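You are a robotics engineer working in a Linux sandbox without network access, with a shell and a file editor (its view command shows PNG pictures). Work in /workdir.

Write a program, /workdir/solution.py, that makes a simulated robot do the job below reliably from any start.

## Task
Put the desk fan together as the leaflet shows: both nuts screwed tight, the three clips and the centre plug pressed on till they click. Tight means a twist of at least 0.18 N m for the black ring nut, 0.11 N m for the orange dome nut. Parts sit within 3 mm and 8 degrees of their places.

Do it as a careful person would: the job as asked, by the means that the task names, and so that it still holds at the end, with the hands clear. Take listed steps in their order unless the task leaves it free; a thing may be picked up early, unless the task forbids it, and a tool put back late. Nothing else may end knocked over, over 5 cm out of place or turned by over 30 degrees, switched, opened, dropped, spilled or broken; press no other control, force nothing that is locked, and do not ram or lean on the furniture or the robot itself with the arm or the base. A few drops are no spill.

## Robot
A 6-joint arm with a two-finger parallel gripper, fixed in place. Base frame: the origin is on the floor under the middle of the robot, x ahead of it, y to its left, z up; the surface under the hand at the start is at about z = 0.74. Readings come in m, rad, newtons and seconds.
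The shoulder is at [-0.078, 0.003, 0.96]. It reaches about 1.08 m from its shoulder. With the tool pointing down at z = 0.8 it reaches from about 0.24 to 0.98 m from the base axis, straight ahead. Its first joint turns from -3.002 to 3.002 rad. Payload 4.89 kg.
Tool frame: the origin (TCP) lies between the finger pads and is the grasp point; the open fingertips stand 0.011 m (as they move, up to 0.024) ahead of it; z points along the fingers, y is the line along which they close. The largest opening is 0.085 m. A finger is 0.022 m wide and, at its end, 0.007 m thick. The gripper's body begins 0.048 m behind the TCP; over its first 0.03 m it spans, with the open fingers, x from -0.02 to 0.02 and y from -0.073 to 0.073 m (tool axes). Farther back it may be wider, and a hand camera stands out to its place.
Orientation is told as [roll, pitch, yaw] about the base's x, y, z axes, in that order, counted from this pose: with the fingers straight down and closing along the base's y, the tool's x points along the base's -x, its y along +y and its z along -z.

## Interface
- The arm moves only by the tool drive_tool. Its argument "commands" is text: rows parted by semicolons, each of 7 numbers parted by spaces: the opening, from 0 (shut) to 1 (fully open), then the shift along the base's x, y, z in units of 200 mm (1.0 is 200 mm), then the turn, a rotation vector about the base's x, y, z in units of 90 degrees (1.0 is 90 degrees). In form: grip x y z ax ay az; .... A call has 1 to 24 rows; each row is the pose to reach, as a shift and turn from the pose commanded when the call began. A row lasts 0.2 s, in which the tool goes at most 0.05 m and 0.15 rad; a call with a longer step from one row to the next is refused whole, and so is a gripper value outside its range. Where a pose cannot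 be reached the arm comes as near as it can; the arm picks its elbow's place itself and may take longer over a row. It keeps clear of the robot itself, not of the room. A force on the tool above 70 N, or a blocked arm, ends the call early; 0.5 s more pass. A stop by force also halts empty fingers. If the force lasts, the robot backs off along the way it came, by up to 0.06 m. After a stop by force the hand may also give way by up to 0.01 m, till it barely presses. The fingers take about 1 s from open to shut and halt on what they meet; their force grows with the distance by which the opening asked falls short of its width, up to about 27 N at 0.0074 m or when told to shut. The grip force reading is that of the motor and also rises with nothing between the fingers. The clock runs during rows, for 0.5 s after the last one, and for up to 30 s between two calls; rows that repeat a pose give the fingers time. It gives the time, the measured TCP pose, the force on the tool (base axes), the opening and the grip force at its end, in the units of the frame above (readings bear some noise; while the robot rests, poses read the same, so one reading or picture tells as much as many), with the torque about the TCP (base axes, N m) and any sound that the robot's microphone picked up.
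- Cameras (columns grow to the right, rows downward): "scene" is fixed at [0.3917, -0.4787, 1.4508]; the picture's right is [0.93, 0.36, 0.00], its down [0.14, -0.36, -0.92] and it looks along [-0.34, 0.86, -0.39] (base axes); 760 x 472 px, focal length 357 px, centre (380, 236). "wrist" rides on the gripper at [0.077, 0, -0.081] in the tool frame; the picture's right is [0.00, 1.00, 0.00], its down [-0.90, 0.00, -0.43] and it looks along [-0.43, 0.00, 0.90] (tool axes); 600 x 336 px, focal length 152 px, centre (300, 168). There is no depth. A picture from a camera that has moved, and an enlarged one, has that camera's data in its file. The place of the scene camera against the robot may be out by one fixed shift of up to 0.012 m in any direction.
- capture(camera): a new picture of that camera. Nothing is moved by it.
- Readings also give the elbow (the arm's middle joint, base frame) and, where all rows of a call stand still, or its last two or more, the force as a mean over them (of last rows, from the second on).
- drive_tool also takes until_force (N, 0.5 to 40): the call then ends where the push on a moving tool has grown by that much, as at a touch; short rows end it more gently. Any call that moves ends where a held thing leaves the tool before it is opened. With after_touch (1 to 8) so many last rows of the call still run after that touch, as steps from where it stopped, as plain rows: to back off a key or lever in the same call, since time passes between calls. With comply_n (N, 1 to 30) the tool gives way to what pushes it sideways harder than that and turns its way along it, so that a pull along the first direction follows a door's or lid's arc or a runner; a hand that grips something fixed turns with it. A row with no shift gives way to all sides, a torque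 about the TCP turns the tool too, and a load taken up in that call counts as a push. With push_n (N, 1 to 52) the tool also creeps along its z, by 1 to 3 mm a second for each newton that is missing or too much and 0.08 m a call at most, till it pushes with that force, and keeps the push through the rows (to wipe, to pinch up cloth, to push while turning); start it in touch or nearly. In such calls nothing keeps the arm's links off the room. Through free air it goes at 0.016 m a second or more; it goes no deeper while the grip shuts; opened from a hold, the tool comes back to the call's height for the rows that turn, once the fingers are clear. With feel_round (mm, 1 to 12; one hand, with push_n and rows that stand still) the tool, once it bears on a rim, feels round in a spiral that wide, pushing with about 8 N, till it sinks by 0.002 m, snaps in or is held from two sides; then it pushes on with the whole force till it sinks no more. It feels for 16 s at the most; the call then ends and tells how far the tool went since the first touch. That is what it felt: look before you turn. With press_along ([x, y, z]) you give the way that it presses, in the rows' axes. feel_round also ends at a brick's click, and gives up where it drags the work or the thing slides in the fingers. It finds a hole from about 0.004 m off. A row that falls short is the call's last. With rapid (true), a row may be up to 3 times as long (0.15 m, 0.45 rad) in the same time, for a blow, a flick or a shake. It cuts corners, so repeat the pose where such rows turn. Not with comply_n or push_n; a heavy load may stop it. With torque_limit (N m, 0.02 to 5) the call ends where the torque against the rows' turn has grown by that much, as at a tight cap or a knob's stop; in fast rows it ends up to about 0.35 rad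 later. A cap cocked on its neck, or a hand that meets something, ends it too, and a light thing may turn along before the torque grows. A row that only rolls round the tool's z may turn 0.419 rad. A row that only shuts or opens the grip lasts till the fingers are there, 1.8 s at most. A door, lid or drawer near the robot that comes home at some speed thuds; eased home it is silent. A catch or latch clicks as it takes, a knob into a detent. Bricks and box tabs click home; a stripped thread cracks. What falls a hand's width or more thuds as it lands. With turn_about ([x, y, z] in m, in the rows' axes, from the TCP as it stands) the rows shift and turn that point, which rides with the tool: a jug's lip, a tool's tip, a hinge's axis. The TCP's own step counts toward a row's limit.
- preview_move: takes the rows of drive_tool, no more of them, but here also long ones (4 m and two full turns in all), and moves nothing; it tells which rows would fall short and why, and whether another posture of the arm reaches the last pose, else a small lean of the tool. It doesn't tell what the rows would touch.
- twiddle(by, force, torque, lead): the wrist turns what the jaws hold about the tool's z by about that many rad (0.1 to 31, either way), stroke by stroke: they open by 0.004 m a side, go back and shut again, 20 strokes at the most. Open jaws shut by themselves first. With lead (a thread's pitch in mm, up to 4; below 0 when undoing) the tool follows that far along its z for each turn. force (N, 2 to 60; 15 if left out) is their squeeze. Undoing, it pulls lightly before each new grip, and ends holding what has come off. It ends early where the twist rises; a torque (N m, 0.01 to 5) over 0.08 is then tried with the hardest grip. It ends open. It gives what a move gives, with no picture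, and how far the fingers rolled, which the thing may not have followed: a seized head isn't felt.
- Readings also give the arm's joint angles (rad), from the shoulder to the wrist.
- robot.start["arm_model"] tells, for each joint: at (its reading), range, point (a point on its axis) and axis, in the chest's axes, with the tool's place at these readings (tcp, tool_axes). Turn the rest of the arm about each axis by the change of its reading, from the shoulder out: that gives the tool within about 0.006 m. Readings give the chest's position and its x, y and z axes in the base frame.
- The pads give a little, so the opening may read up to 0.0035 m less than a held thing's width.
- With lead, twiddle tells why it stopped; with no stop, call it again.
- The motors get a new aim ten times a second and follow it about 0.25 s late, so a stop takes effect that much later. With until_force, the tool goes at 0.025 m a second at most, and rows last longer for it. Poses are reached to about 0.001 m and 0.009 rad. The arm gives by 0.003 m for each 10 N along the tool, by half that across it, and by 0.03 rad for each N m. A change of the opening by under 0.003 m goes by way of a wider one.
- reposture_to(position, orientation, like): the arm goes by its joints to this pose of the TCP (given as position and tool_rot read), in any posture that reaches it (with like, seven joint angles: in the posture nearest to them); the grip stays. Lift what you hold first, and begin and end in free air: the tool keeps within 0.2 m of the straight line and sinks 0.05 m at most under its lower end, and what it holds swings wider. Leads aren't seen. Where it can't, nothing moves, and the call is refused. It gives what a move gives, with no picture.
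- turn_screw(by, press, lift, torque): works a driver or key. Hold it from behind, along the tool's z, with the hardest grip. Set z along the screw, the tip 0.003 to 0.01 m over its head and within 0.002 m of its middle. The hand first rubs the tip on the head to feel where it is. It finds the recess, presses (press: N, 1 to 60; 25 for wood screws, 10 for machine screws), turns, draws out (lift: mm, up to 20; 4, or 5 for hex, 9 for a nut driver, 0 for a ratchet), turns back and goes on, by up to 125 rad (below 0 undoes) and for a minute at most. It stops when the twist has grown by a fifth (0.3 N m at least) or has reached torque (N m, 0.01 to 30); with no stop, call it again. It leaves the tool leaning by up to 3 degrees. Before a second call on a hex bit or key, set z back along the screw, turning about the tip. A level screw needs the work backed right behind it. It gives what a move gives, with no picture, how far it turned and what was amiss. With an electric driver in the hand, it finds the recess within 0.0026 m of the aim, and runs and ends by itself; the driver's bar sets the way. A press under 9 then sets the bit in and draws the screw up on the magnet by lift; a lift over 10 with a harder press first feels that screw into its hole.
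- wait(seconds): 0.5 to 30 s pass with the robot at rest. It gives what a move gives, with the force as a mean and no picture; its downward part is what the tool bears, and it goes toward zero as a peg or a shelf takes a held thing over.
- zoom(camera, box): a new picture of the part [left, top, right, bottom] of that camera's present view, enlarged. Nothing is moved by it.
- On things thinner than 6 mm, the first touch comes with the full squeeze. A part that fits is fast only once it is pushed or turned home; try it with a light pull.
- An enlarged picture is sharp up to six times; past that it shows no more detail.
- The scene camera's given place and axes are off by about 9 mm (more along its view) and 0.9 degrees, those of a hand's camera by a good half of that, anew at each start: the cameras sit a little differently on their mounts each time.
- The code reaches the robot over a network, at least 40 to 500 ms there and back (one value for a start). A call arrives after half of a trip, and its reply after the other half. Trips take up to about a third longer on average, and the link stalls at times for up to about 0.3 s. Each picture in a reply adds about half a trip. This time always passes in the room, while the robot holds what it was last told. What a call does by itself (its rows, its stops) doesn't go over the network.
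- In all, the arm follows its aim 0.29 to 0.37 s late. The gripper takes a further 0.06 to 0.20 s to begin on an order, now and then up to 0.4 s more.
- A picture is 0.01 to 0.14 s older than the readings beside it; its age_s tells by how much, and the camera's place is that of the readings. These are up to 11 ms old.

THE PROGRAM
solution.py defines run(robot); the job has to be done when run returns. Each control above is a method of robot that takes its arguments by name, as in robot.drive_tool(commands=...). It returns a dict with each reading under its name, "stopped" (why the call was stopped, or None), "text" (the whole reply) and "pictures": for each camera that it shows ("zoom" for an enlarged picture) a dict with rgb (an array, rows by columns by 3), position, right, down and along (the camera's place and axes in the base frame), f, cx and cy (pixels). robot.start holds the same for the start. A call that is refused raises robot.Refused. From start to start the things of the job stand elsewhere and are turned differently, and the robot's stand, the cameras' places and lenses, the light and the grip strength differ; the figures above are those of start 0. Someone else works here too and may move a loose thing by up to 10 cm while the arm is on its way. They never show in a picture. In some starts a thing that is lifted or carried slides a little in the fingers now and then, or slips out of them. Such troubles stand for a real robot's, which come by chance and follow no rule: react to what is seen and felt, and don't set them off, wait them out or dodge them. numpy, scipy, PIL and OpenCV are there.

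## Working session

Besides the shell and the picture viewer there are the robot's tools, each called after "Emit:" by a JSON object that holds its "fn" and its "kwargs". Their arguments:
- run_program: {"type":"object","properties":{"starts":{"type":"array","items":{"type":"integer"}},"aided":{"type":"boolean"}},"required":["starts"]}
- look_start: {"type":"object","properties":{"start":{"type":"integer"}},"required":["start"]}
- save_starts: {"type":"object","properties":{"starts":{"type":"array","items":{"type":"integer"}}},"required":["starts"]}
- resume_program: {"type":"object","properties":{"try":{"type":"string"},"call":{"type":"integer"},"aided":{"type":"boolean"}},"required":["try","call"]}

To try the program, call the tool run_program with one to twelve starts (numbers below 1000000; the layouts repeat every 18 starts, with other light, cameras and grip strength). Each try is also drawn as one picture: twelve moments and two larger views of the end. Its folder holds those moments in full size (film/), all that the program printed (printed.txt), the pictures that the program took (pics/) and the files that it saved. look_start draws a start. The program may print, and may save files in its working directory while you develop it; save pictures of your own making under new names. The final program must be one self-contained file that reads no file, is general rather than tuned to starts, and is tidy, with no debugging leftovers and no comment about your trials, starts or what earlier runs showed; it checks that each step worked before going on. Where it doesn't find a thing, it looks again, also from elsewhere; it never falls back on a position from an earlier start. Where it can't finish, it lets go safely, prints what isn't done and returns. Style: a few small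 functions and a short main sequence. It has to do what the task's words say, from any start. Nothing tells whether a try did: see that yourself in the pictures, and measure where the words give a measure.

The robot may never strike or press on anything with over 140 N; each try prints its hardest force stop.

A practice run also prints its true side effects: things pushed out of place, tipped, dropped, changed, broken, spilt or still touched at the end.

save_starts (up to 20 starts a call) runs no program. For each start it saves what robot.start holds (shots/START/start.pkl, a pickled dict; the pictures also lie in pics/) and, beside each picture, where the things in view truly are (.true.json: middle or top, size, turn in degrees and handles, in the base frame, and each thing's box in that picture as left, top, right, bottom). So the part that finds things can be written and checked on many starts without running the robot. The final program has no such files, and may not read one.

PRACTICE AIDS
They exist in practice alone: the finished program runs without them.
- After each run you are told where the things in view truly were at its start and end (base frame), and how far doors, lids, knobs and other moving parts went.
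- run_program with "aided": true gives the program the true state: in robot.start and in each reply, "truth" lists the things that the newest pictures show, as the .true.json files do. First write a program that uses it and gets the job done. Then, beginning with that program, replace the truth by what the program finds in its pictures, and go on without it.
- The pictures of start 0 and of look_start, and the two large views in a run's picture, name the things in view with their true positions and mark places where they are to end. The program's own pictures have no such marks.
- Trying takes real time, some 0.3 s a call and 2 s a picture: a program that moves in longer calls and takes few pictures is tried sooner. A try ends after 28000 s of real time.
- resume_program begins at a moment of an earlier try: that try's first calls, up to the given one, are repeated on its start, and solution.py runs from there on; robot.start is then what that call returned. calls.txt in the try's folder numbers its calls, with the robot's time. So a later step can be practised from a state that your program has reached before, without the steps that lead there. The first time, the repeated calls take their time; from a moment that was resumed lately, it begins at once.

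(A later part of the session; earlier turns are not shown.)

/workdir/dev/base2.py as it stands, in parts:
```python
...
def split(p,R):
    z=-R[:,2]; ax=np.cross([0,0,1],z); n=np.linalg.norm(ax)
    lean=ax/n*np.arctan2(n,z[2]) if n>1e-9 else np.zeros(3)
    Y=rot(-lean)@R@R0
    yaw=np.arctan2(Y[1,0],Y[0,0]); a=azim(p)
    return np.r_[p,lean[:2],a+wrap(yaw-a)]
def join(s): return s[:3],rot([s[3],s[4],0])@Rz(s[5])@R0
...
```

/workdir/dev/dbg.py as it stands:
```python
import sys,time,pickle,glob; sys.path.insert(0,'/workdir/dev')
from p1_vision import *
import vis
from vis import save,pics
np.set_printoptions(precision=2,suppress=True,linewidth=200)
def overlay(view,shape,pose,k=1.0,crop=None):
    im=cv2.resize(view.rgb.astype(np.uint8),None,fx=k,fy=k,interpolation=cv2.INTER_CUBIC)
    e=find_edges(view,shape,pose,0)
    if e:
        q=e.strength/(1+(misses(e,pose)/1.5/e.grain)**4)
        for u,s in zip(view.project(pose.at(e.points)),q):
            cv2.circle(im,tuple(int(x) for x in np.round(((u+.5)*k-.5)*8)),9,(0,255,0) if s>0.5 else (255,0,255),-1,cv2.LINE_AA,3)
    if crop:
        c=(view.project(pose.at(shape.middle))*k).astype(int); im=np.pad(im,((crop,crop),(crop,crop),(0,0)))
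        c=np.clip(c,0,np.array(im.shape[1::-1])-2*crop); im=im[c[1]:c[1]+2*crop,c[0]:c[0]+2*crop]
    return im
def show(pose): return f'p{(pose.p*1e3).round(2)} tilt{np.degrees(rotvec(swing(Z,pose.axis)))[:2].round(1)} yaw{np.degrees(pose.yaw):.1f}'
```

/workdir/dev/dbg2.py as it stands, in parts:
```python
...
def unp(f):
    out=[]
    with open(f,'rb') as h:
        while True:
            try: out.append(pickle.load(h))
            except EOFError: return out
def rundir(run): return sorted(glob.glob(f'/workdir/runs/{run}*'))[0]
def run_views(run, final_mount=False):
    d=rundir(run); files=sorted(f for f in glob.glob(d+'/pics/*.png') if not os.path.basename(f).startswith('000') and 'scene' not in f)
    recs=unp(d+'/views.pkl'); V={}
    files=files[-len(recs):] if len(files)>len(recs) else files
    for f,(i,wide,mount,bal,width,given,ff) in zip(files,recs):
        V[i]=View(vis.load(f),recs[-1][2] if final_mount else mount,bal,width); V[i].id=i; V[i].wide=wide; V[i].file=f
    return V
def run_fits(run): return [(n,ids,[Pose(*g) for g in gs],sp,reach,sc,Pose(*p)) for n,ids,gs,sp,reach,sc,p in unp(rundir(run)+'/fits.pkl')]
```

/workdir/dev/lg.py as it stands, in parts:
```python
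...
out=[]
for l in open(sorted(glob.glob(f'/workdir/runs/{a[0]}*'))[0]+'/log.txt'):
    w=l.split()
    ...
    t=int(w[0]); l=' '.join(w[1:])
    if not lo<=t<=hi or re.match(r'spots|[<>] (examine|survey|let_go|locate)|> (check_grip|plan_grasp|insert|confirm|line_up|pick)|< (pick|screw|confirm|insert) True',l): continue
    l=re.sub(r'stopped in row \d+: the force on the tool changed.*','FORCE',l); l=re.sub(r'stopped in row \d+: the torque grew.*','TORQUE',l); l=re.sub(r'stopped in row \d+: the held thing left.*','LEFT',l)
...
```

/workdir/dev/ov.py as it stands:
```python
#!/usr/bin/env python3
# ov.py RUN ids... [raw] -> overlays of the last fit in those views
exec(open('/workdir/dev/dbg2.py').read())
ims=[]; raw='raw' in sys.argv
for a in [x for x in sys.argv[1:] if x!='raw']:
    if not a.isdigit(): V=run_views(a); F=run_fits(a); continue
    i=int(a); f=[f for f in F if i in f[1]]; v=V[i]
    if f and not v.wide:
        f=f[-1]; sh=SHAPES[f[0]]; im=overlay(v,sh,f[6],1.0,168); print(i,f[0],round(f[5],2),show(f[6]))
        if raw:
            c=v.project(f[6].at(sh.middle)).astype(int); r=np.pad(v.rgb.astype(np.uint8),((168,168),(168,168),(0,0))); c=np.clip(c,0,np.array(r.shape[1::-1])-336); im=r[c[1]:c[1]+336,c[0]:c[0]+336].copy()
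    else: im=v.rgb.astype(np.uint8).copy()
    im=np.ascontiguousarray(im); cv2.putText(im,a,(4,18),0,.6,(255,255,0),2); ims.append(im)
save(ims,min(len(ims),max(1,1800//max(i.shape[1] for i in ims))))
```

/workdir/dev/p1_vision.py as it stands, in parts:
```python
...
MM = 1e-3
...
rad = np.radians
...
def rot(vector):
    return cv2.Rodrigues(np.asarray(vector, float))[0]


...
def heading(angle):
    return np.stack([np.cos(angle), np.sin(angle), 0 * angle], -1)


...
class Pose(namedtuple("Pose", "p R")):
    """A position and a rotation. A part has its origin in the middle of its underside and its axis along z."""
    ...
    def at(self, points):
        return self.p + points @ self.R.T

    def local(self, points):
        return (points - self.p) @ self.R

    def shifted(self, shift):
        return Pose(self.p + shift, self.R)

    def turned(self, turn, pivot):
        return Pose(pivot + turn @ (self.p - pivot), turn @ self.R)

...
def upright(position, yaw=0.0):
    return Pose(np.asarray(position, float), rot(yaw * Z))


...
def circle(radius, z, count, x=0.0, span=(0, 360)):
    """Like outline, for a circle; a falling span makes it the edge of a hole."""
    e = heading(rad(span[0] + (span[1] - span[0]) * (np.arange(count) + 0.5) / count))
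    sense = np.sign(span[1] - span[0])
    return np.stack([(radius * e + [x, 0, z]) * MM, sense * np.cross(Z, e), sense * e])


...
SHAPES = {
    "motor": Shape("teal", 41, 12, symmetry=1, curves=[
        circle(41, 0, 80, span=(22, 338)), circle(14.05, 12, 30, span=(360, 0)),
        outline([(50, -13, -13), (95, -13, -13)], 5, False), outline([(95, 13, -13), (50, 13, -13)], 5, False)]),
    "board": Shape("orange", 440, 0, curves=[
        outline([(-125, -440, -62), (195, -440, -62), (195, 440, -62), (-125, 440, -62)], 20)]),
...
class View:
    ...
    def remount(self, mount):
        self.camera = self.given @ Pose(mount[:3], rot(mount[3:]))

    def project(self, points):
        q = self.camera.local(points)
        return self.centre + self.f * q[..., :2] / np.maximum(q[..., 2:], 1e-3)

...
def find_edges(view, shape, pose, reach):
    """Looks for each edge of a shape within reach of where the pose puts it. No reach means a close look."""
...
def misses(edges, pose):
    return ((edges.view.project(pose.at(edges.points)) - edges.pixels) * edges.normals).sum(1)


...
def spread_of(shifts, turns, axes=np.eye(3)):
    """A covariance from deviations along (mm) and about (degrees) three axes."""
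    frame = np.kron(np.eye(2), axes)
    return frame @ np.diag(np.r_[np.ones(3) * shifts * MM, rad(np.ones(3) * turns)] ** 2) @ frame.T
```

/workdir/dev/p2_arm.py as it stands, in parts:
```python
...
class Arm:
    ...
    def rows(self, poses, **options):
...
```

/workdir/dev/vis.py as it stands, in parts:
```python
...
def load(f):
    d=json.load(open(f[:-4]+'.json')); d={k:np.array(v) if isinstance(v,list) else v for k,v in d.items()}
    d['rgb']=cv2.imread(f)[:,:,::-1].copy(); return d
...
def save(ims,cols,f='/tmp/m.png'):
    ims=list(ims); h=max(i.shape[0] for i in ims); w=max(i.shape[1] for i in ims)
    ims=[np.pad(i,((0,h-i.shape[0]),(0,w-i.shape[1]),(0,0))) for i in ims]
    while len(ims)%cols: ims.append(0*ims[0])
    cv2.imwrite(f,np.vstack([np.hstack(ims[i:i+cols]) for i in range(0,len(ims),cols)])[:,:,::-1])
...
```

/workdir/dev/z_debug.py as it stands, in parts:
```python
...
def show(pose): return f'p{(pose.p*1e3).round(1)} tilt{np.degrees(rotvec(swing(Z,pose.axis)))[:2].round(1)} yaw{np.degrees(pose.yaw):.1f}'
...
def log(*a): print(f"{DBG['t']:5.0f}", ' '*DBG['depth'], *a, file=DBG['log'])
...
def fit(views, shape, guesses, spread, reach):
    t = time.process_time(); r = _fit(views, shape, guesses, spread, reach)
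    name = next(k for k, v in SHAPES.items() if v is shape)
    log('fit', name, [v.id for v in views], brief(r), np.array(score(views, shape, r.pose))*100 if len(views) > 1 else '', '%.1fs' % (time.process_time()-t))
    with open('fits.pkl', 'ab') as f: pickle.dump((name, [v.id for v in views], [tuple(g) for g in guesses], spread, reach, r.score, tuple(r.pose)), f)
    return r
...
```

View /tmp/m.png

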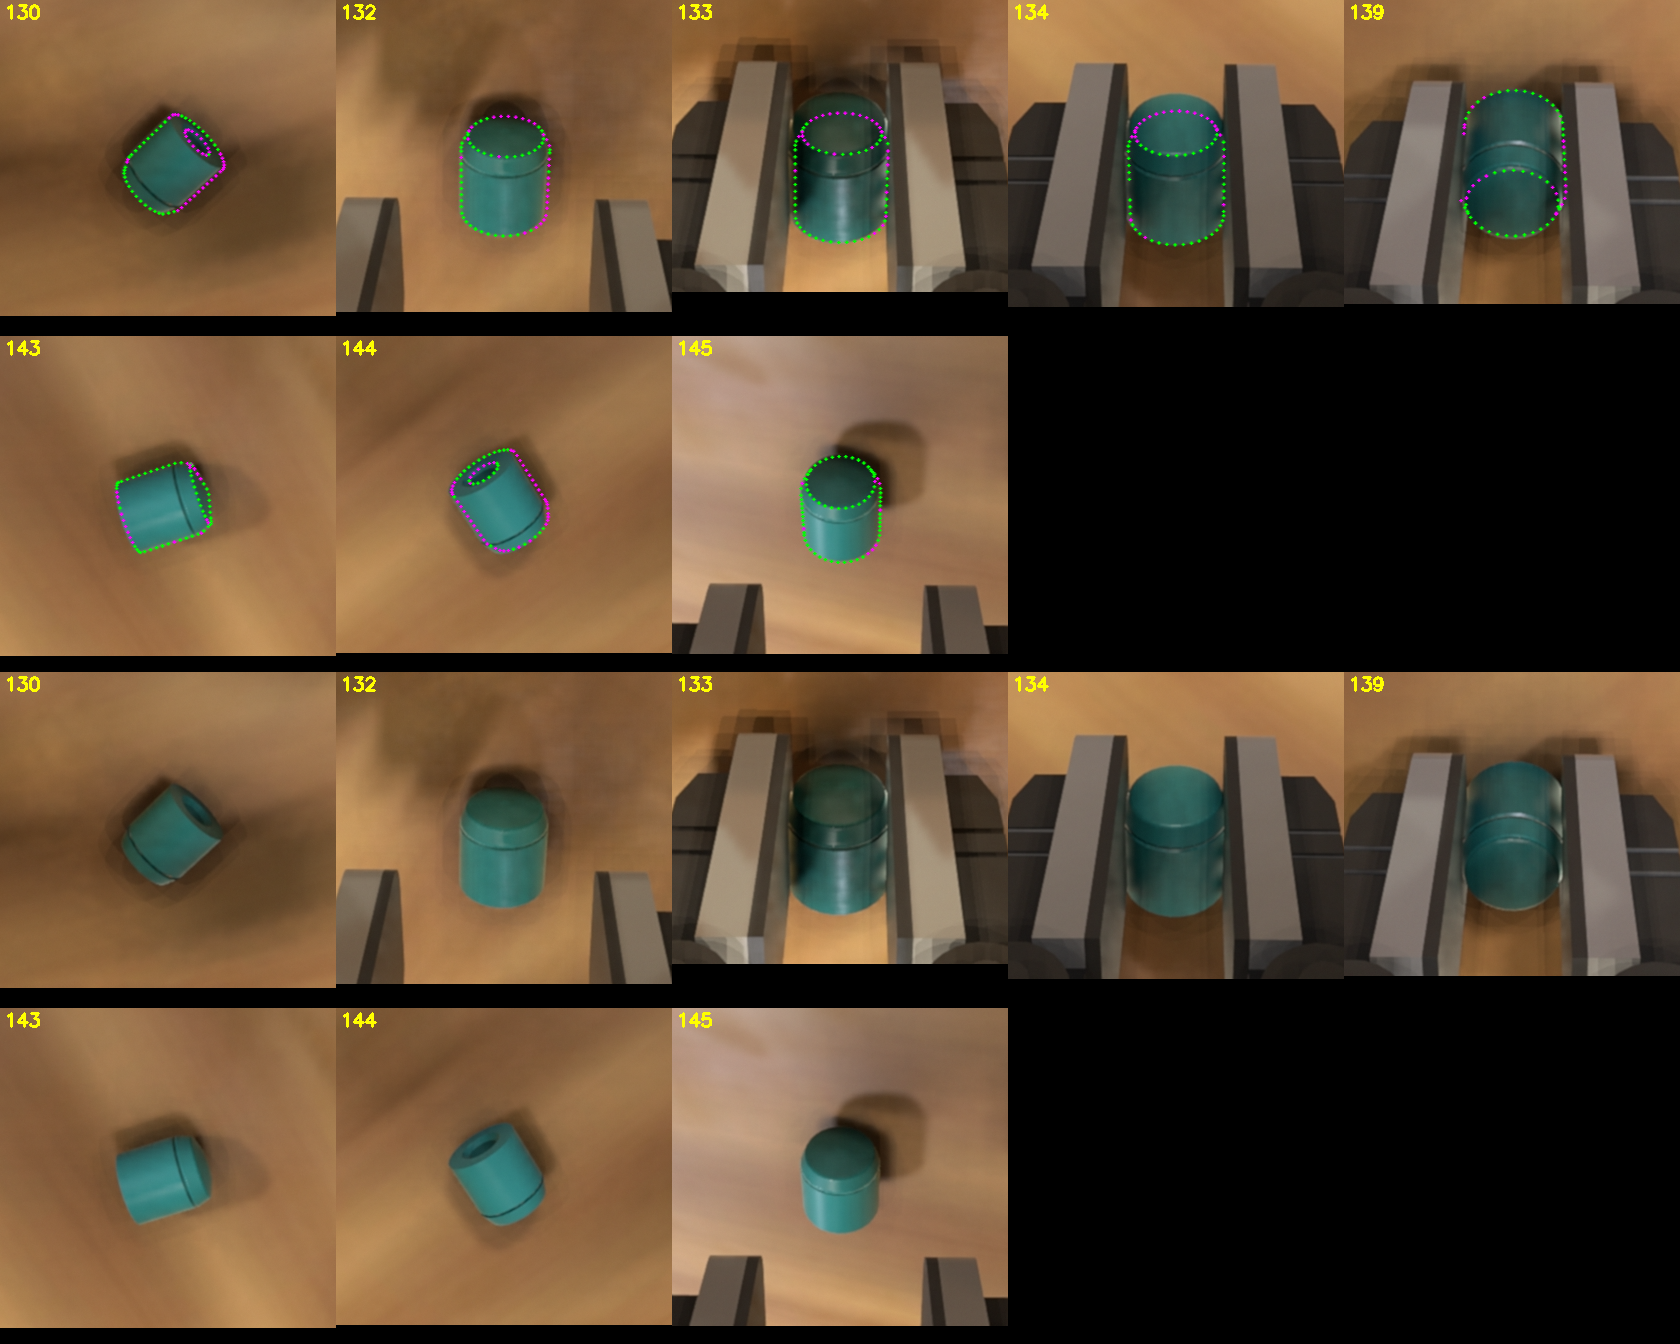

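```bash
cd /workdir
cat > dev/an.py <<'EOF'
#!/usr/bin/env python3
# an.py RUNPREFIX -> anomalies per run
import sys,re,glob,numpy as np
for d in sorted(sum((glob.glob(f'/workdir/runs/{a}*') for a in sys.argv[1:]),[])):
    out=[]; name=None; last=None; picks=0; t=0
    for l in open(d+'/log.txt'):
        w=l.split()
        if not w or not w[0].isdigit():
            if 'Error' in l: out.append(l.strip()[:100])
            continue
        t=int(w[0]); l=' '.join(w[1:])
        if l.startswith('> pick'): name=l[7:].split('(')[0].strip(); last=None; picks+=1
        m=re.match(r'< check_grip (\w+) w (\S+) \[(.*)\] skew (\S+)',l)
        if m:
            g=np.array([float(x) for x in m.group(3).split()]+[float(m.group(4))/3])
            if m.group(1)=='False': out.append(f'{t} {name} LOST w{m.group(2)}')
            elif last is not None and np.linalg.norm(g-last)>2.5: out.append(f'{t} {name} slid {((g-last)*[1,1,1,3]).round().astype(int)}')
            last=g
        if re.match(r'< (pick|insert|screw|confirm|\w+) False',l) and 'check_grip' not in l: out.append(f'{t} {name} {l[2:]}')
        if re.match(r'> (set_down|press|survey|search)',l) and t>60: out.append(f'{t} {l[2:].split("(")[0].strip()}')
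        if l.startswith('!'):
            x=re.sub(r'.* w \S+ ','',l,1) if False else l.split(' w ',1)[1].split(' ',1)[1]
            x=[p[:45] for p in x.split(' / ') if not re.search(r'force on the tool changed|torque grew|heard: snap$|fingers rolled|strokes:|rose to the torque',p)]
            if x: out.append(f'{t} !'+'/'.join(x))
    end=[l.strip() for l in open(d+'/printed.txt') if l.strip()]
    print(d.split('/')[-1],f'L{int(d.split("start")[-1])%18} t{t} picks {picks}:','; '.join(out)[:int(__import__("os").environ.get("W",900))],'=>',(end or [''])[-1][:70])
EOF
chmod +x dev/an.py; dev/an.py 017_start40 017_start47 017_start52; python3 - <<'EOF'
import pickle,numpy as np
L=pickle.load(open('/workdir/dev/layouts.pkl','rb'))
for k in sorted(L):
    T=L[k]; T=list(T.values()) if isinstance(T,dict) else T
    b=[t for t in T if 'body' in t['name']][0]; a=np.radians(b['yaw']+90); M=np.array(b['centre'][:2])-0.05*np.array([np.cos(a),np.sin(a)])
    print(k,[(t['name'].split()[-1] if 'nut' not in t['name'] else t['name'].split()[1],int(1e3*np.linalg.norm(np.array(t['centre'][:2])-M))) for t in T if re.search('nut|clip|plug',t['name']) and np.linalg.norm(np.array(t['centre'][:2])-M)<.15] if (re:=__import__('re')) else 0,end='; ')
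EOF
```

```text
017_start40 L4 t723 picks 13: 466 clip pick False; 486 set_down; 579 clip slid [-3  0  5 -3]; 654 plug pick False; 677 plug pick False => The fan is put together.
017_start47 L11 t676 picks 11: 325 dome nut slid [-3  0  3  5]; 543 clip slid [-3  0  2  5]; 548 clip slid [ 4  0 -3 -6]; 550 clip slid [  0   0   2 -11]; 560 clip slid [-2  0  2  8]; 588 clip pick False; 622 clip slid [-1  0  2 -7] => The fan is put together.
017_start52 L16 t1001 picks 14: 314 !stopped in row 8: the held thing left the too; 314 rotor LOST w0.0001; 314 rotor insert False; 314 rotor LOST w0.0001; 322 rotor confirm False; 648 !stopped in row 8: the held thing left the too; 648 clip LOST w0.0; 648 clip insert False; 648 clip LOST w0.0; 656 clip confirm False; 682 clip pick False; 706 clip pick False; 741 set_down; 856 clip slid [-3  0  6 -6] => The fan is put together.Traceback (most recent call last):
  File "<stdin>", line 5, in <module>
IndexError: only integers, slices (`:`), ellipsis (`...`), numpy.newaxis (`None`) and integer or boolean arrays are valid indices
```

```bash
cd /workdir; python3 - <<'EOF'
import pickle,numpy as np,re
L=pickle.load(open('/workdir/dev/layouts.pkl','rb'))
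for k,T in enumerate(L):
    T=list(T.values()) if isinstance(T,dict) else T
    b=[t for t in T if 'body' in t['name']][0]; a=np.radians(b['yaw']+90); M=np.array(b['centre'][:2])-0.05*np.array([np.cos(a),np.sin(a)])
    print(k,*[(t['name'].split()[-1] if 'nut' not in t['name'] else t['name'].split()[1])+str(int(1e3*np.linalg.norm(np.array(t['centre'][:2])-M))) for t in T if re.search('nut|clip|plug',t['name']) and np.linalg.norm(np.array(t['centre'][:2])-M)<.15],end='; ')
EOF
echo; for r in "40 440 492" "40 630 700" "47 565 592" "52 296 345" "52 630 745"; do set -- $r; echo "-- $1"; dev/lg.py 017_start$1 $2 $3 f | grep -v "grip T\|mount\|confirm" | cut -c1-100 | sed 's/ yaw[-0-9.]*$//' ; done
```

```text
-- 40
443 front guard [73] 0.64 p[398.4 584.4 854.5] tilt[0 0]
450 front guard [74] 0.72 p[398.4 584.6 854.3] tilt[-0.1 0.3]
452 front guard [75] 0.71 p[398.3 584.7 854.6] tilt[0.1 0.2]
460 clip [77, 78] 0.49 p[723.2 400.1 747.6] tilt[-83.7 -32.4]
460 < plan p[717.6 414.5 766.4] lean[-11 -4] yaw-69 0.0263 skew 78
466 clip [77, 78, 79] 0.29 p[722.9 400.1 747.8] tilt[-83.4 -33.2]
466 < pick False
473 clip [81, 82] 0.68 p[722.7 400.6 748.7] tilt[-82.7 -34.4]
473 < plan p[716.8 414.9 767.5] lean[-11 -4] yaw-67 0.0263 skew 78
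479 clip [81, 82, 83] 0.62 p[722.6 400.7 748.3] tilt[-82.3 -33.7]
484 clip [84] 0.65 p[722.1 400.4 748.5] tilt[-82.2 -35.7]
486 > set_down
490 clip [85] 0.77 p[599.8 574.1 769.7] tilt[-12.9 -11.2]
-- 40
634 clip [111] 0.76 p[315.9 633.7 858.9] tilt[2.8 1.2]
636 front guard [112] 0.61 p[398.1 584 854.7] tilt[0.2 -0.1]
644 plug [114, 115] 0.59 p[616.4 435.1 743.4] tilt[-14.9 29.7]
644 < plan p[632.8 443.3 771.4] lean[-15 30] yaw67 0.051000000000000004 skew 0
654 plug [114, 115, 116] 0.17 p[616.5 434.9 743.3] tilt[-15.1 29.8]
654 < pick False
662 plug [118, 119] 0.44 p[616.9 434.2 743.5] tilt[-16.2 29.3]
662 < plan p[633 443.1 771.4] lean[-16 29] yaw69 0.051000000000000004 skew -0
669 plug [118, 119, 120] 0.32 p[617.8 435 741.8] tilt[-15.5 29 ]
674 ! p[635.7 444.9 772.8] lean[-16 29] yaw69 w 0.0507 FORCE
677 < pick False
685 plug [122, 123] 0.47 p[617 434.3 743.1] tilt[-15.9 29.2]
685 < plan p[630.9 439.7 775.4] lean[-4 19] yaw47 0.051000000000000004 skew -16
691 plug [122, 123, 124] 0.39 p[617.6 434.7 742.4] tilt[-15.8 29.3]
696 plug [125] 0.70 p[618.5 434.6 741.9] tilt[-15.7 27.6]
-- 47
569 clip [101] 0.79 p[382.8 581.1 858.5] tilt[0.8 -2.7]
572 front guard [102] 0.57 p[298.8 533.5 854.6] tilt[-0.1 -0.1]
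580 clip [104, 105] 0.50 p[674.5 434.2 752.3] tilt[-1.2 -2.1]
580 < plan p[671.5 433.2 780.6] lean[-0 0] yaw24 0.0263 skew 0
588 clip [104, 105, 106] 0.27 p[674.6 434 752.4] tilt[-0.5 -0.2]
588 < pick False
-- 52
302 rotor [43, 44, 45] 0.70 p[-81.4 588.5 751.6] tilt[0.4 -0 ]
309 rotor [46] 0.75 p[-81.8 588.4 752 ] tilt[0 0]
314 ! p[-53.5 588.4 925.7] lean[1 -0] yaw86 w 0.0001 LEFT
314 < grip False w 0.0001 [0.6 -0.1 43.3] skew -0.0
314 < insert False
314 < grip False w 0.0001 [0.6 -0.1 43.3] skew -0.0
322 rotor [48] 0.38 p[352.1 583.7 844 ] tilt[-1 -0.3]
334 rotor [50, 51] 0.72 p[-81.9 589 752.1] tilt[0.5 -0 ]
334 < plan p[-81.9 588.6 794.1] lean[1 -0] yaw88 0.049 skew -0
342 rotor [50, 51, 52] 0.74 p[-81.8 588.9 751.8] tilt[0.5 -0 ]
-- 52
637 clip [87, 88, 89] 0.60 p[747.7 555.9 752.2] tilt[0.2 0.3]
643 clip [90] 0.62 p[748.1 556 752 ] tilt[-0.5 0.6]
648 ! p[733.3 550.4 921.9] lean[-0 -0] yaw93 w 0.0 LEFT
648 < grip False w 0.0 [-3.4 0 29.7] skew -0.3
648 < insert False
648 < grip False w 0.0 [-3.4 0 29.7] skew -0.3
656 clip [92] 0.25 p[348.4 488.1 870.8] tilt[-0.2 2 ]
666 clip [94, 95] 0.71 p[598.5 452.2 740.2] tilt[0 -0.3]
666 < plan p[598.5 452 768.7] lean[-8 -1] yaw94 0.0213 skew 8
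674 clip [94, 95, 96] 0.60 p[598.6 452.1 740.2] tilt[-0.3 -0.4]
678 ! p[598.7 451.7 777.4] lean[-8 -1] yaw94 w 0.022 FORCE
682 < pick False
691 clip [98, 99] 0.81 p[598.5 452 740.4] tilt[-0.6 0.2]
691 < plan p[598.6 451.8 768.9] lean[-8 0] yaw88 0.0263 skew 8
699 clip [98, 99, 100] 0.69 p[598.5 451.9 740.5] tilt[-0.7 0.1]
703 ! p[599.2 452.4 777 ] lean[-8 0] yaw88 w 0.0267 FORCE
706 < pick False
715 clip [102, 103] 0.75 p[598.6 451.8 740.2] tilt[-1.4 0.4]
715 < plan p[592.1 435.4 762.4] lean[56 -22] yaw-111 0.0213 skew 60
725 clip [102, 103, 104] 0.64 p[598.5 451.8 740.2] tilt[-1.5 0.3]
734 ! p[593.2 434.6 763.4] lean[56 -21] yaw-111 w 0.0215 FORCE
736 clip [105] 0.65 p[602.9 457.5 732.1] tilt[14.3 -5.7]
741 > set_down
745 clip [106] 0.58 p[580.3 515.7 766.5] tilt[0.5 -0.5]Traceback (most recent call last):
  File "<stdin>", line 5, in <module>
TypeError: 'int' object is not iterable
```

```bash
cd /workdir; cat > /tmp/a.py <<'EOF'
exec(open('/workdir/dev/dbg2.py').read())
import json
for run in ('017_start40','017_start47','017_start50','017_start52','017_start36','017_start44'):
    V=run_views(run); F=run_fits(run); rows=[]
    for n,ids,gs,sp,reach,sc,p in F:
        if len(ids)==3:
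            sh=SHAPES[n]; r=[]
            for i in ids:
                v=V[i]; q=fit([v],sh,[p],spread_of(1,0.05),0.001); d=(v.project(q.pose.at(sh.middle))-v.project(p.at(sh.middle)))*v.camera.local(p.p)[2]/v.f*1e3
                r.append(np.r_[d,q.score])
            rows.append(np.array(r))
    A=np.array(rows); print(run,'median off per view',np.median(np.linalg.norm(A[...,:2],axis=2),0),'max',np.linalg.norm(A[...,:2],axis=2).max(0),'mean',A[...,:2].mean(0).ravel(),'minscore',A[...,2].min(0))
print(open(V[20].file[:-3]+'json').read()[:600])
EOF
python3 /tmp/a.py; dev/ov.py 017_start40 114 115 116 79 120 017_start47 104 105 106 017_start52 48 92
```

```text
017_start40 median off per view [0.29 0.23 0.2 ] max [0.83 0.99 1.61] mean [-0.1   0.22 -0.24 -0.03 -0.26  0.07] minscore [0.61 0.67 0.63]
017_start47 median off per view [0.2  0.23 0.18] max [0.81 0.34 0.4 ] mean [-0.13  0.17 -0.11 -0.01 -0.04 -0.08] minscore [0.64 0.64 0.64]
017_start50 median off per view [0.16 0.24 0.19] max [0.48 0.6  0.61] mean [-0.13  0.05 -0.07  0.16 -0.18 -0.07] minscore [0.59 0.55 0.48]
017_start52 median off per view [0.11 0.21 0.13] max [0.28 0.44 0.24] mean [-0.03  0.04  0.02  0.05 -0.   -0.07] minscore [0.61 0.62 0.72]
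017_start36 median off per view [0.22 0.14 0.15] max [0.31 0.31 0.44] mean [-0.03  0.1  -0.08  0.04 -0.14 -0.11] minscore [0.67 0.64 0.71]
017_start44 median off per view [0.12 0.11 0.17] max [0.17 0.2  0.92] mean [-0.02 -0.   -0.05 -0.03 -0.03 -0.11] minscore [0.7  0.66 0.16]
{"position": [0.036, 0.5434, 0.951], "right": [-0.8671, 0.498, -0.0045], "down": [0.4484, 0.7845, 0.4285], "along": [0.2169, 0.3696, -0.9035], "f": 151.6, "cx": 300.0, "cy": 168.0, "age_s": 0.033}
114 plug 0.17 p[616.45 434.91 743.34] tilt[-15.1  29.8] yaw12.7
115 plug 0.17 p[616.45 434.91 743.34] tilt[-15.1  29.8] yaw12.7
116 plug 0.17 p[616.45 434.91 743.34] tilt[-15.1  29.8] yaw12.7
79 clip 0.29 p[722.87 400.05 747.83] tilt[-83.4 -33.2] yaw-29.5
120 plug 0.32 p[617.76 435.03 741.84] tilt[-15.5  29. ] yaw-20.4
104 clip 0.27 p[674.59 433.95 752.41] tilt[-0.5 -0.2] yaw4.1
105 clip 0.27 p[674.59 433.95 752.41] tilt[-0.5 -0.2] yaw4.1
106 clip 0.27 p[674.59 433.95 752.41] tilt[-0.5 -0.2] yaw4.1
48 rotor 0.38 p[352.14 583.71 843.99] tilt[-1.  -0.3] yaw126.3
92 clip 0.25 p[348.44 488.07 870.78] tilt[-0.2  2. ] yaw88.6
```

View /tmp/m.png

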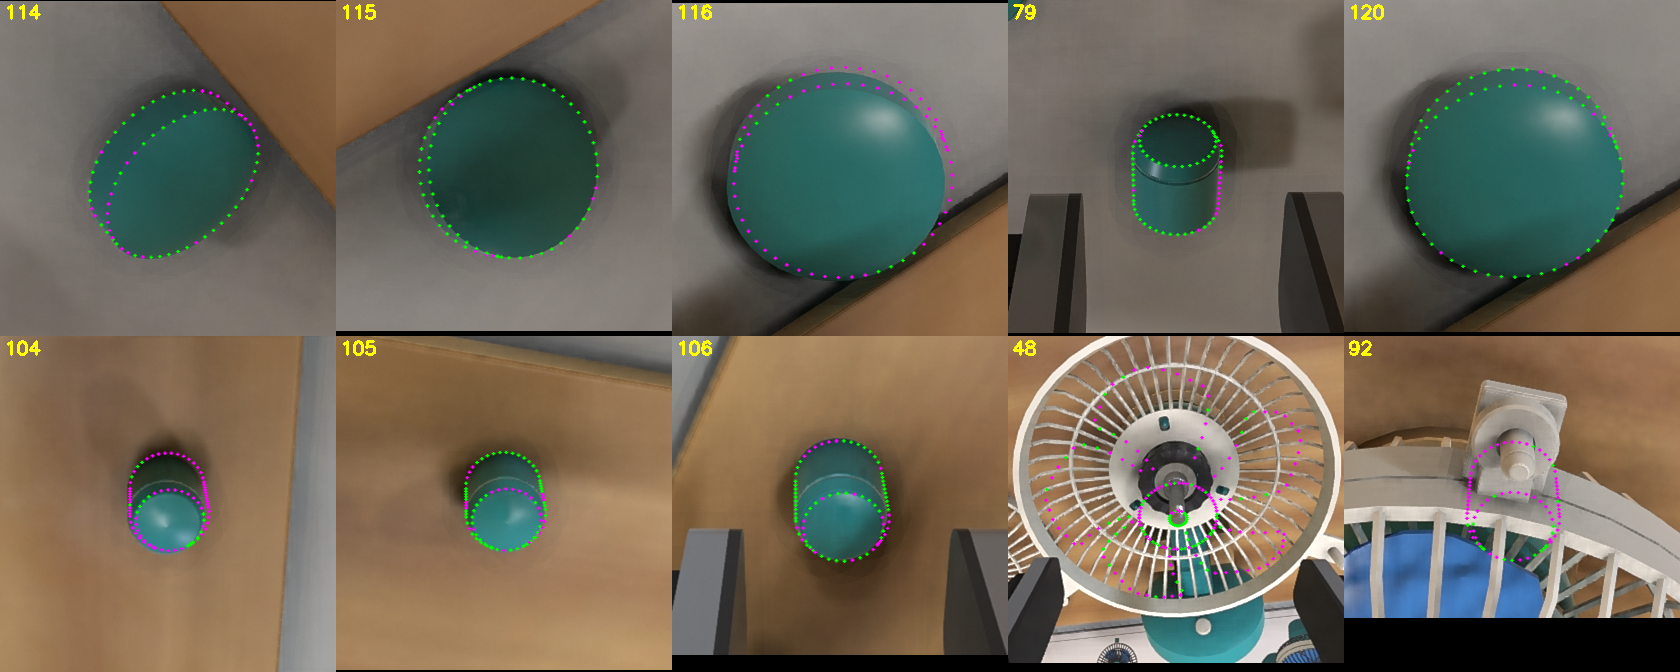

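```bash
cd /workdir; cat > dev/ba.py <<'EOF'
exec(open('/workdir/dev/dbg2.py').read())
def bundle(groups, mount, rounds=2):
    # groups: (shape, views, pose)
    n=len(groups); x=np.r_[mount,np.zeros(6*n)]
    scale=np.r_[[.01]*3,[.02]*3,np.tile([.01]*3+[.1]*3,n)]
    for r in range(rounds):
        E=[]
        for k,(sh,vs,p) in enumerate(groups):
            c=x[6+6*k:12+6*k]; q=p.turned(rot(c[3:]),p.at(sh.middle)).shifted(c[:3])
            for v in vs:
                v.remount(x[:6]); e=find_edges(v,sh,fit([v],sh,[q],spread_of(1,0.3),0.001).pose,0)
                if e: E.append((k,e))
        def err(x):
            out=[x/scale]
            for k,e in E:
                sh,_,p=groups[k]; c=x[6+6*k:12+6*k]; e.view.remount(x[:6])
                out.append(misses(e,p.turned(rot(c[3:]),p.at(sh.middle)).shifted(c[:3]))*e.strength/e.grain)
            return np.concatenate(out)
        x=least_squares(err,x,loss='soft_l1',x_scale=scale,max_nfev=12).x; err(x)
    return x[:6],[p.turned(rot(x[9+6*k:12+6*k]),p.at(sh.middle)).shifted(x[6+6*k:9+6*k]) for k,(sh,_,p) in enumerate(groups)]
def offs(sh,vs,p):
    r=[]
    for v in vs:
        q=fit([v],sh,[p],spread_of(1,0.05),0.001); r.append(np.linalg.norm(v.project(q.pose.at(sh.middle))-v.project(p.at(sh.middle)))*v.camera.local(p.p)[2]/v.f*1e3)
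    return np.array(r)
if __name__=='__main__':
  for run in sys.argv[1:]:
    V=run_views(run,True); F=run_fits(run); m=unp(rundir(run)+'/views.pkl')[-1][2]
    G=[(SHAPES[n],[V[i] for i in ids],p) for n,ids,gs,sp,reach,sc,p in F if len(ids)==3][:12]
    mv=[f for f in F if f[0]=='motor'][-6:]; G.append((SHAPES['motor'],[V[f[1][0]] for f in mv],fit([V[f[1][0]] for f in mv],SHAPES['motor'],[mv[0][6]],spread_of(8,2),0.008).pose))
    before=np.concatenate([offs(*g) for g in G]); m2,P=bundle(G,m); after=np.concatenate([offs(sh,vs,p) for (sh,vs,_),p in zip(G,P)])
    print(run,m*1e3,'->',m2*1e3,'rms %.2f -> %.2f max %.2f -> %.2f'%(np.sqrt((before**2).mean()),np.sqrt((after**2).mean()),before.max(),after.max()),'motor',show(P[-1]),'z',np.array([p.p[2] for p in P[:6]])*1e3)
EOF
time python3 dev/ba.py 017_start40 017_start47 017_start50 017_start36 017_start52
```

```text
017_start40 [-8.01 -0.64  4.22 -1.94  2.1   3.75] -> [-6.37 -1.57  4.93 -3.63 -5.1   5.53] rms 0.42 -> 0.15 max 1.61 -> 0.39 motor p[399.85 585.11 813.78] tilt[ 0.5 -0.2] yaw89.9 z [751.26 739.63 750.35 739.16 751.58 746.91]
017_start47 [-7.67 -0.98  7.59  4.73  2.62 -3.42] -> [-6.34 -1.03  8.37  7.08 -3.58  0.67] rms 0.25 -> 0.15 max 0.81 -> 0.35 motor p[300.17 534.19 813.36] tilt[0.2 0.2] yaw90.1 z [751.57 751.08 751.21 751.6  738.82 751.46]
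017_start50 [  0.19  -4.79   2.59  -2.96  17.47 -10.67] -> [ 2.14 -4.03  2.76  2.19  8.28 -6.83] rms 0.31 -> 0.15 max 0.61 -> 0.49 motor p[ 584.81 -199.68  813.66] tilt[-0.3 -0.5] yaw0.2 z [751.27 751.47 751.52 738.93 738.95 751.98]
017_start36 [  1.38   1.85  -1.19 -11.57   8.33   1.15] -> [ 1.81  3.62 -1.9  -4.73  7.01 -0.73] rms 0.23 -> 0.15 max 0.53 -> 0.33 motor p[249.76 584.32 813.73] tilt[0.2 0. ] yaw90.1 z [751.72 752.05 751.2  751.28 751.64 738.69]
017_start52 [ -7.01  -3.36   8.37  -1.46   8.39 -10.52] -> [-6.5  -2.79  8.32  1.54  5.77 -9.38] rms 0.19 -> 0.17 max 0.44 -> 0.45 motor p[350.34 584.92 814.04] tilt[0.2 0.1] yaw90.0 z [751.57 752.12 751.72 751.98 751.33 751.85]
real	1m8.754s
user	1m21.315s
sys	0m1.318s
```

```bash
cd /workdir; cat > /tmp/a.py <<'EOF'
exec(open('/workdir/dev/dbg2.py').read())
V=run_views('017_start40'); F=run_fits('017_start40'); m=np.array([-6.37,-1.57,4.93,-3.63,-5.1,5.53])*1e-3
mv=[V[f[1][0]] for f in F if f[0]=='motor'][-6:]
for v in mv: v.remount(m)
p=upright([.39985,.58511,.81378],rad(90))
save([overlay(v,SHAPES['motor'],p,1.5,250) for v in mv],3)
EOF
python3 /tmp/a.py
```

```text
(no output)
```

View /tmp/m.png

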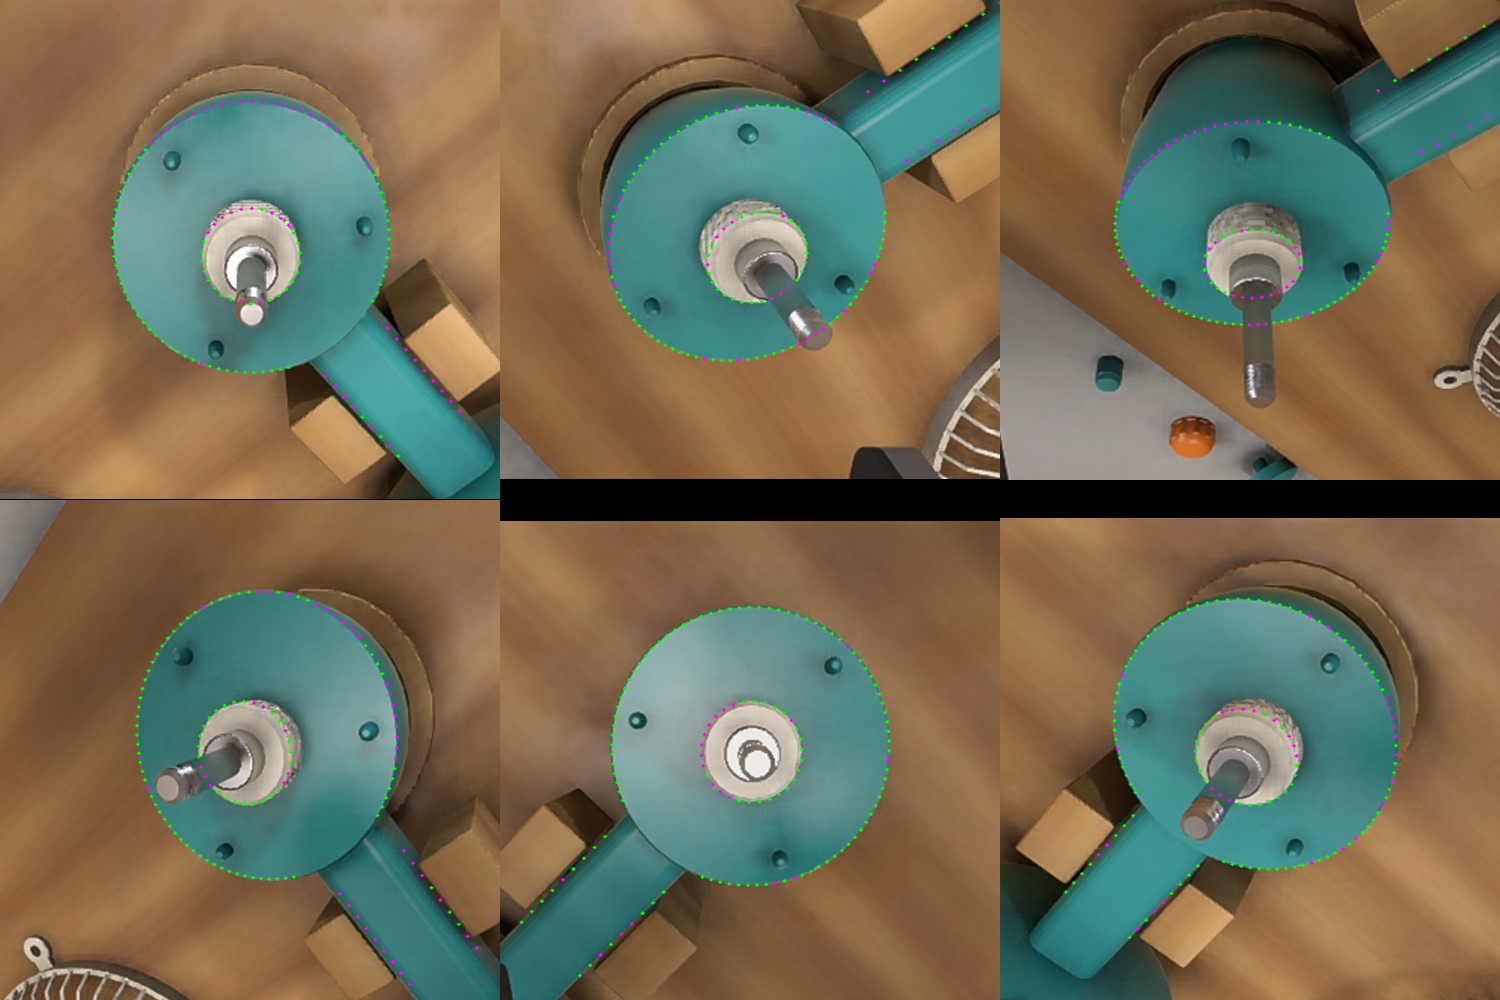

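```bash
cd /workdir; cat > /tmp/b.py <<'EOF'
exec(open('/workdir/dev/dbg2.py').read())
MOUNT={'40':[-6.37,-1.57,4.93,-3.63,-5.1,5.53],'47':[-6.34,-1.03,8.37,7.08,-3.58,.67],'50':[2.14,-4.03,2.76,2.19,8.28,-6.83],'36':[1.81,3.62,-1.9,-4.73,7.01,-.73],'52':[-6.5,-2.79,8.32,1.54,5.77,-9.38]}
def views_of(s):
    V=run_views('017_start'+s,True)
    if s in MOUNT:
        for v in V.values(): v.remount(np.array(MOUNT[s])*1e-3)
    return V,run_fits('017_start'+s)
def rings(v,pose,rz,k=2,crop=300,n=90):
    im=cv2.resize(v.rgb.astype(np.uint8),None,fx=k,fy=k,interpolation=cv2.INTER_CUBIC)
    cols=[(255,0,255),(255,255,0),(255,0,0),(0,255,0),(0,0,255),(255,255,255)]
    for j,(r,z) in enumerate(rz):
        for u in v.project(pose.at((r*heading(np.linspace(0,6.283,n))+z*Z)*MM)): cv2.circle(im,tuple(int(x) for x in np.round(((u+.5)*k-.5)*8)),7,cols[j%6],-1,cv2.LINE_AA,3)
    c=(v.project(pose.at(0.005*Z))*k).astype(int); im=np.pad(im,((crop,crop),(crop,crop),(0,0)))
    return im[c[1]:c[1]+2*crop,c[0]:c[0]+2*crop]
EOF
cat > /tmp/a.py <<'EOF'
exec(open('/tmp/b.py').read())
V,F=views_of('40'); mv=[V[f[1][0]] for f in F if f[0]=='motor'][-6:]
p=upright([.39985,.58511,.81378],rad(90))
ims=[rings(v,p,[(41,0),(41,-20),(39,-35),(35,-48),(14.05,0),(14.05,12)],n=50) for v in (mv[0],mv[1],mv[2])]
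V,F=views_of('44'); sh=SHAPES['dome nut']; q=fit([V[56],V[57],V[58]],sh,[Pose(np.array([.336,.425,.757]),rot(np.pi*X))],spread_of(2,3),0.002); print(q.score,show(q.pose))
ims+=[rings(V[i],q.pose,[(13,0),(4,0.8),(5,0),(14,11.7)],3,n=40) for i in (56,57,58)]
save(ims,3)
EOF
python3 /tmp/a.py
```

```text
0.6675628476114132 p[336.13 424.83 756.58] tilt[-115.3  134.7] yaw-98.8
```

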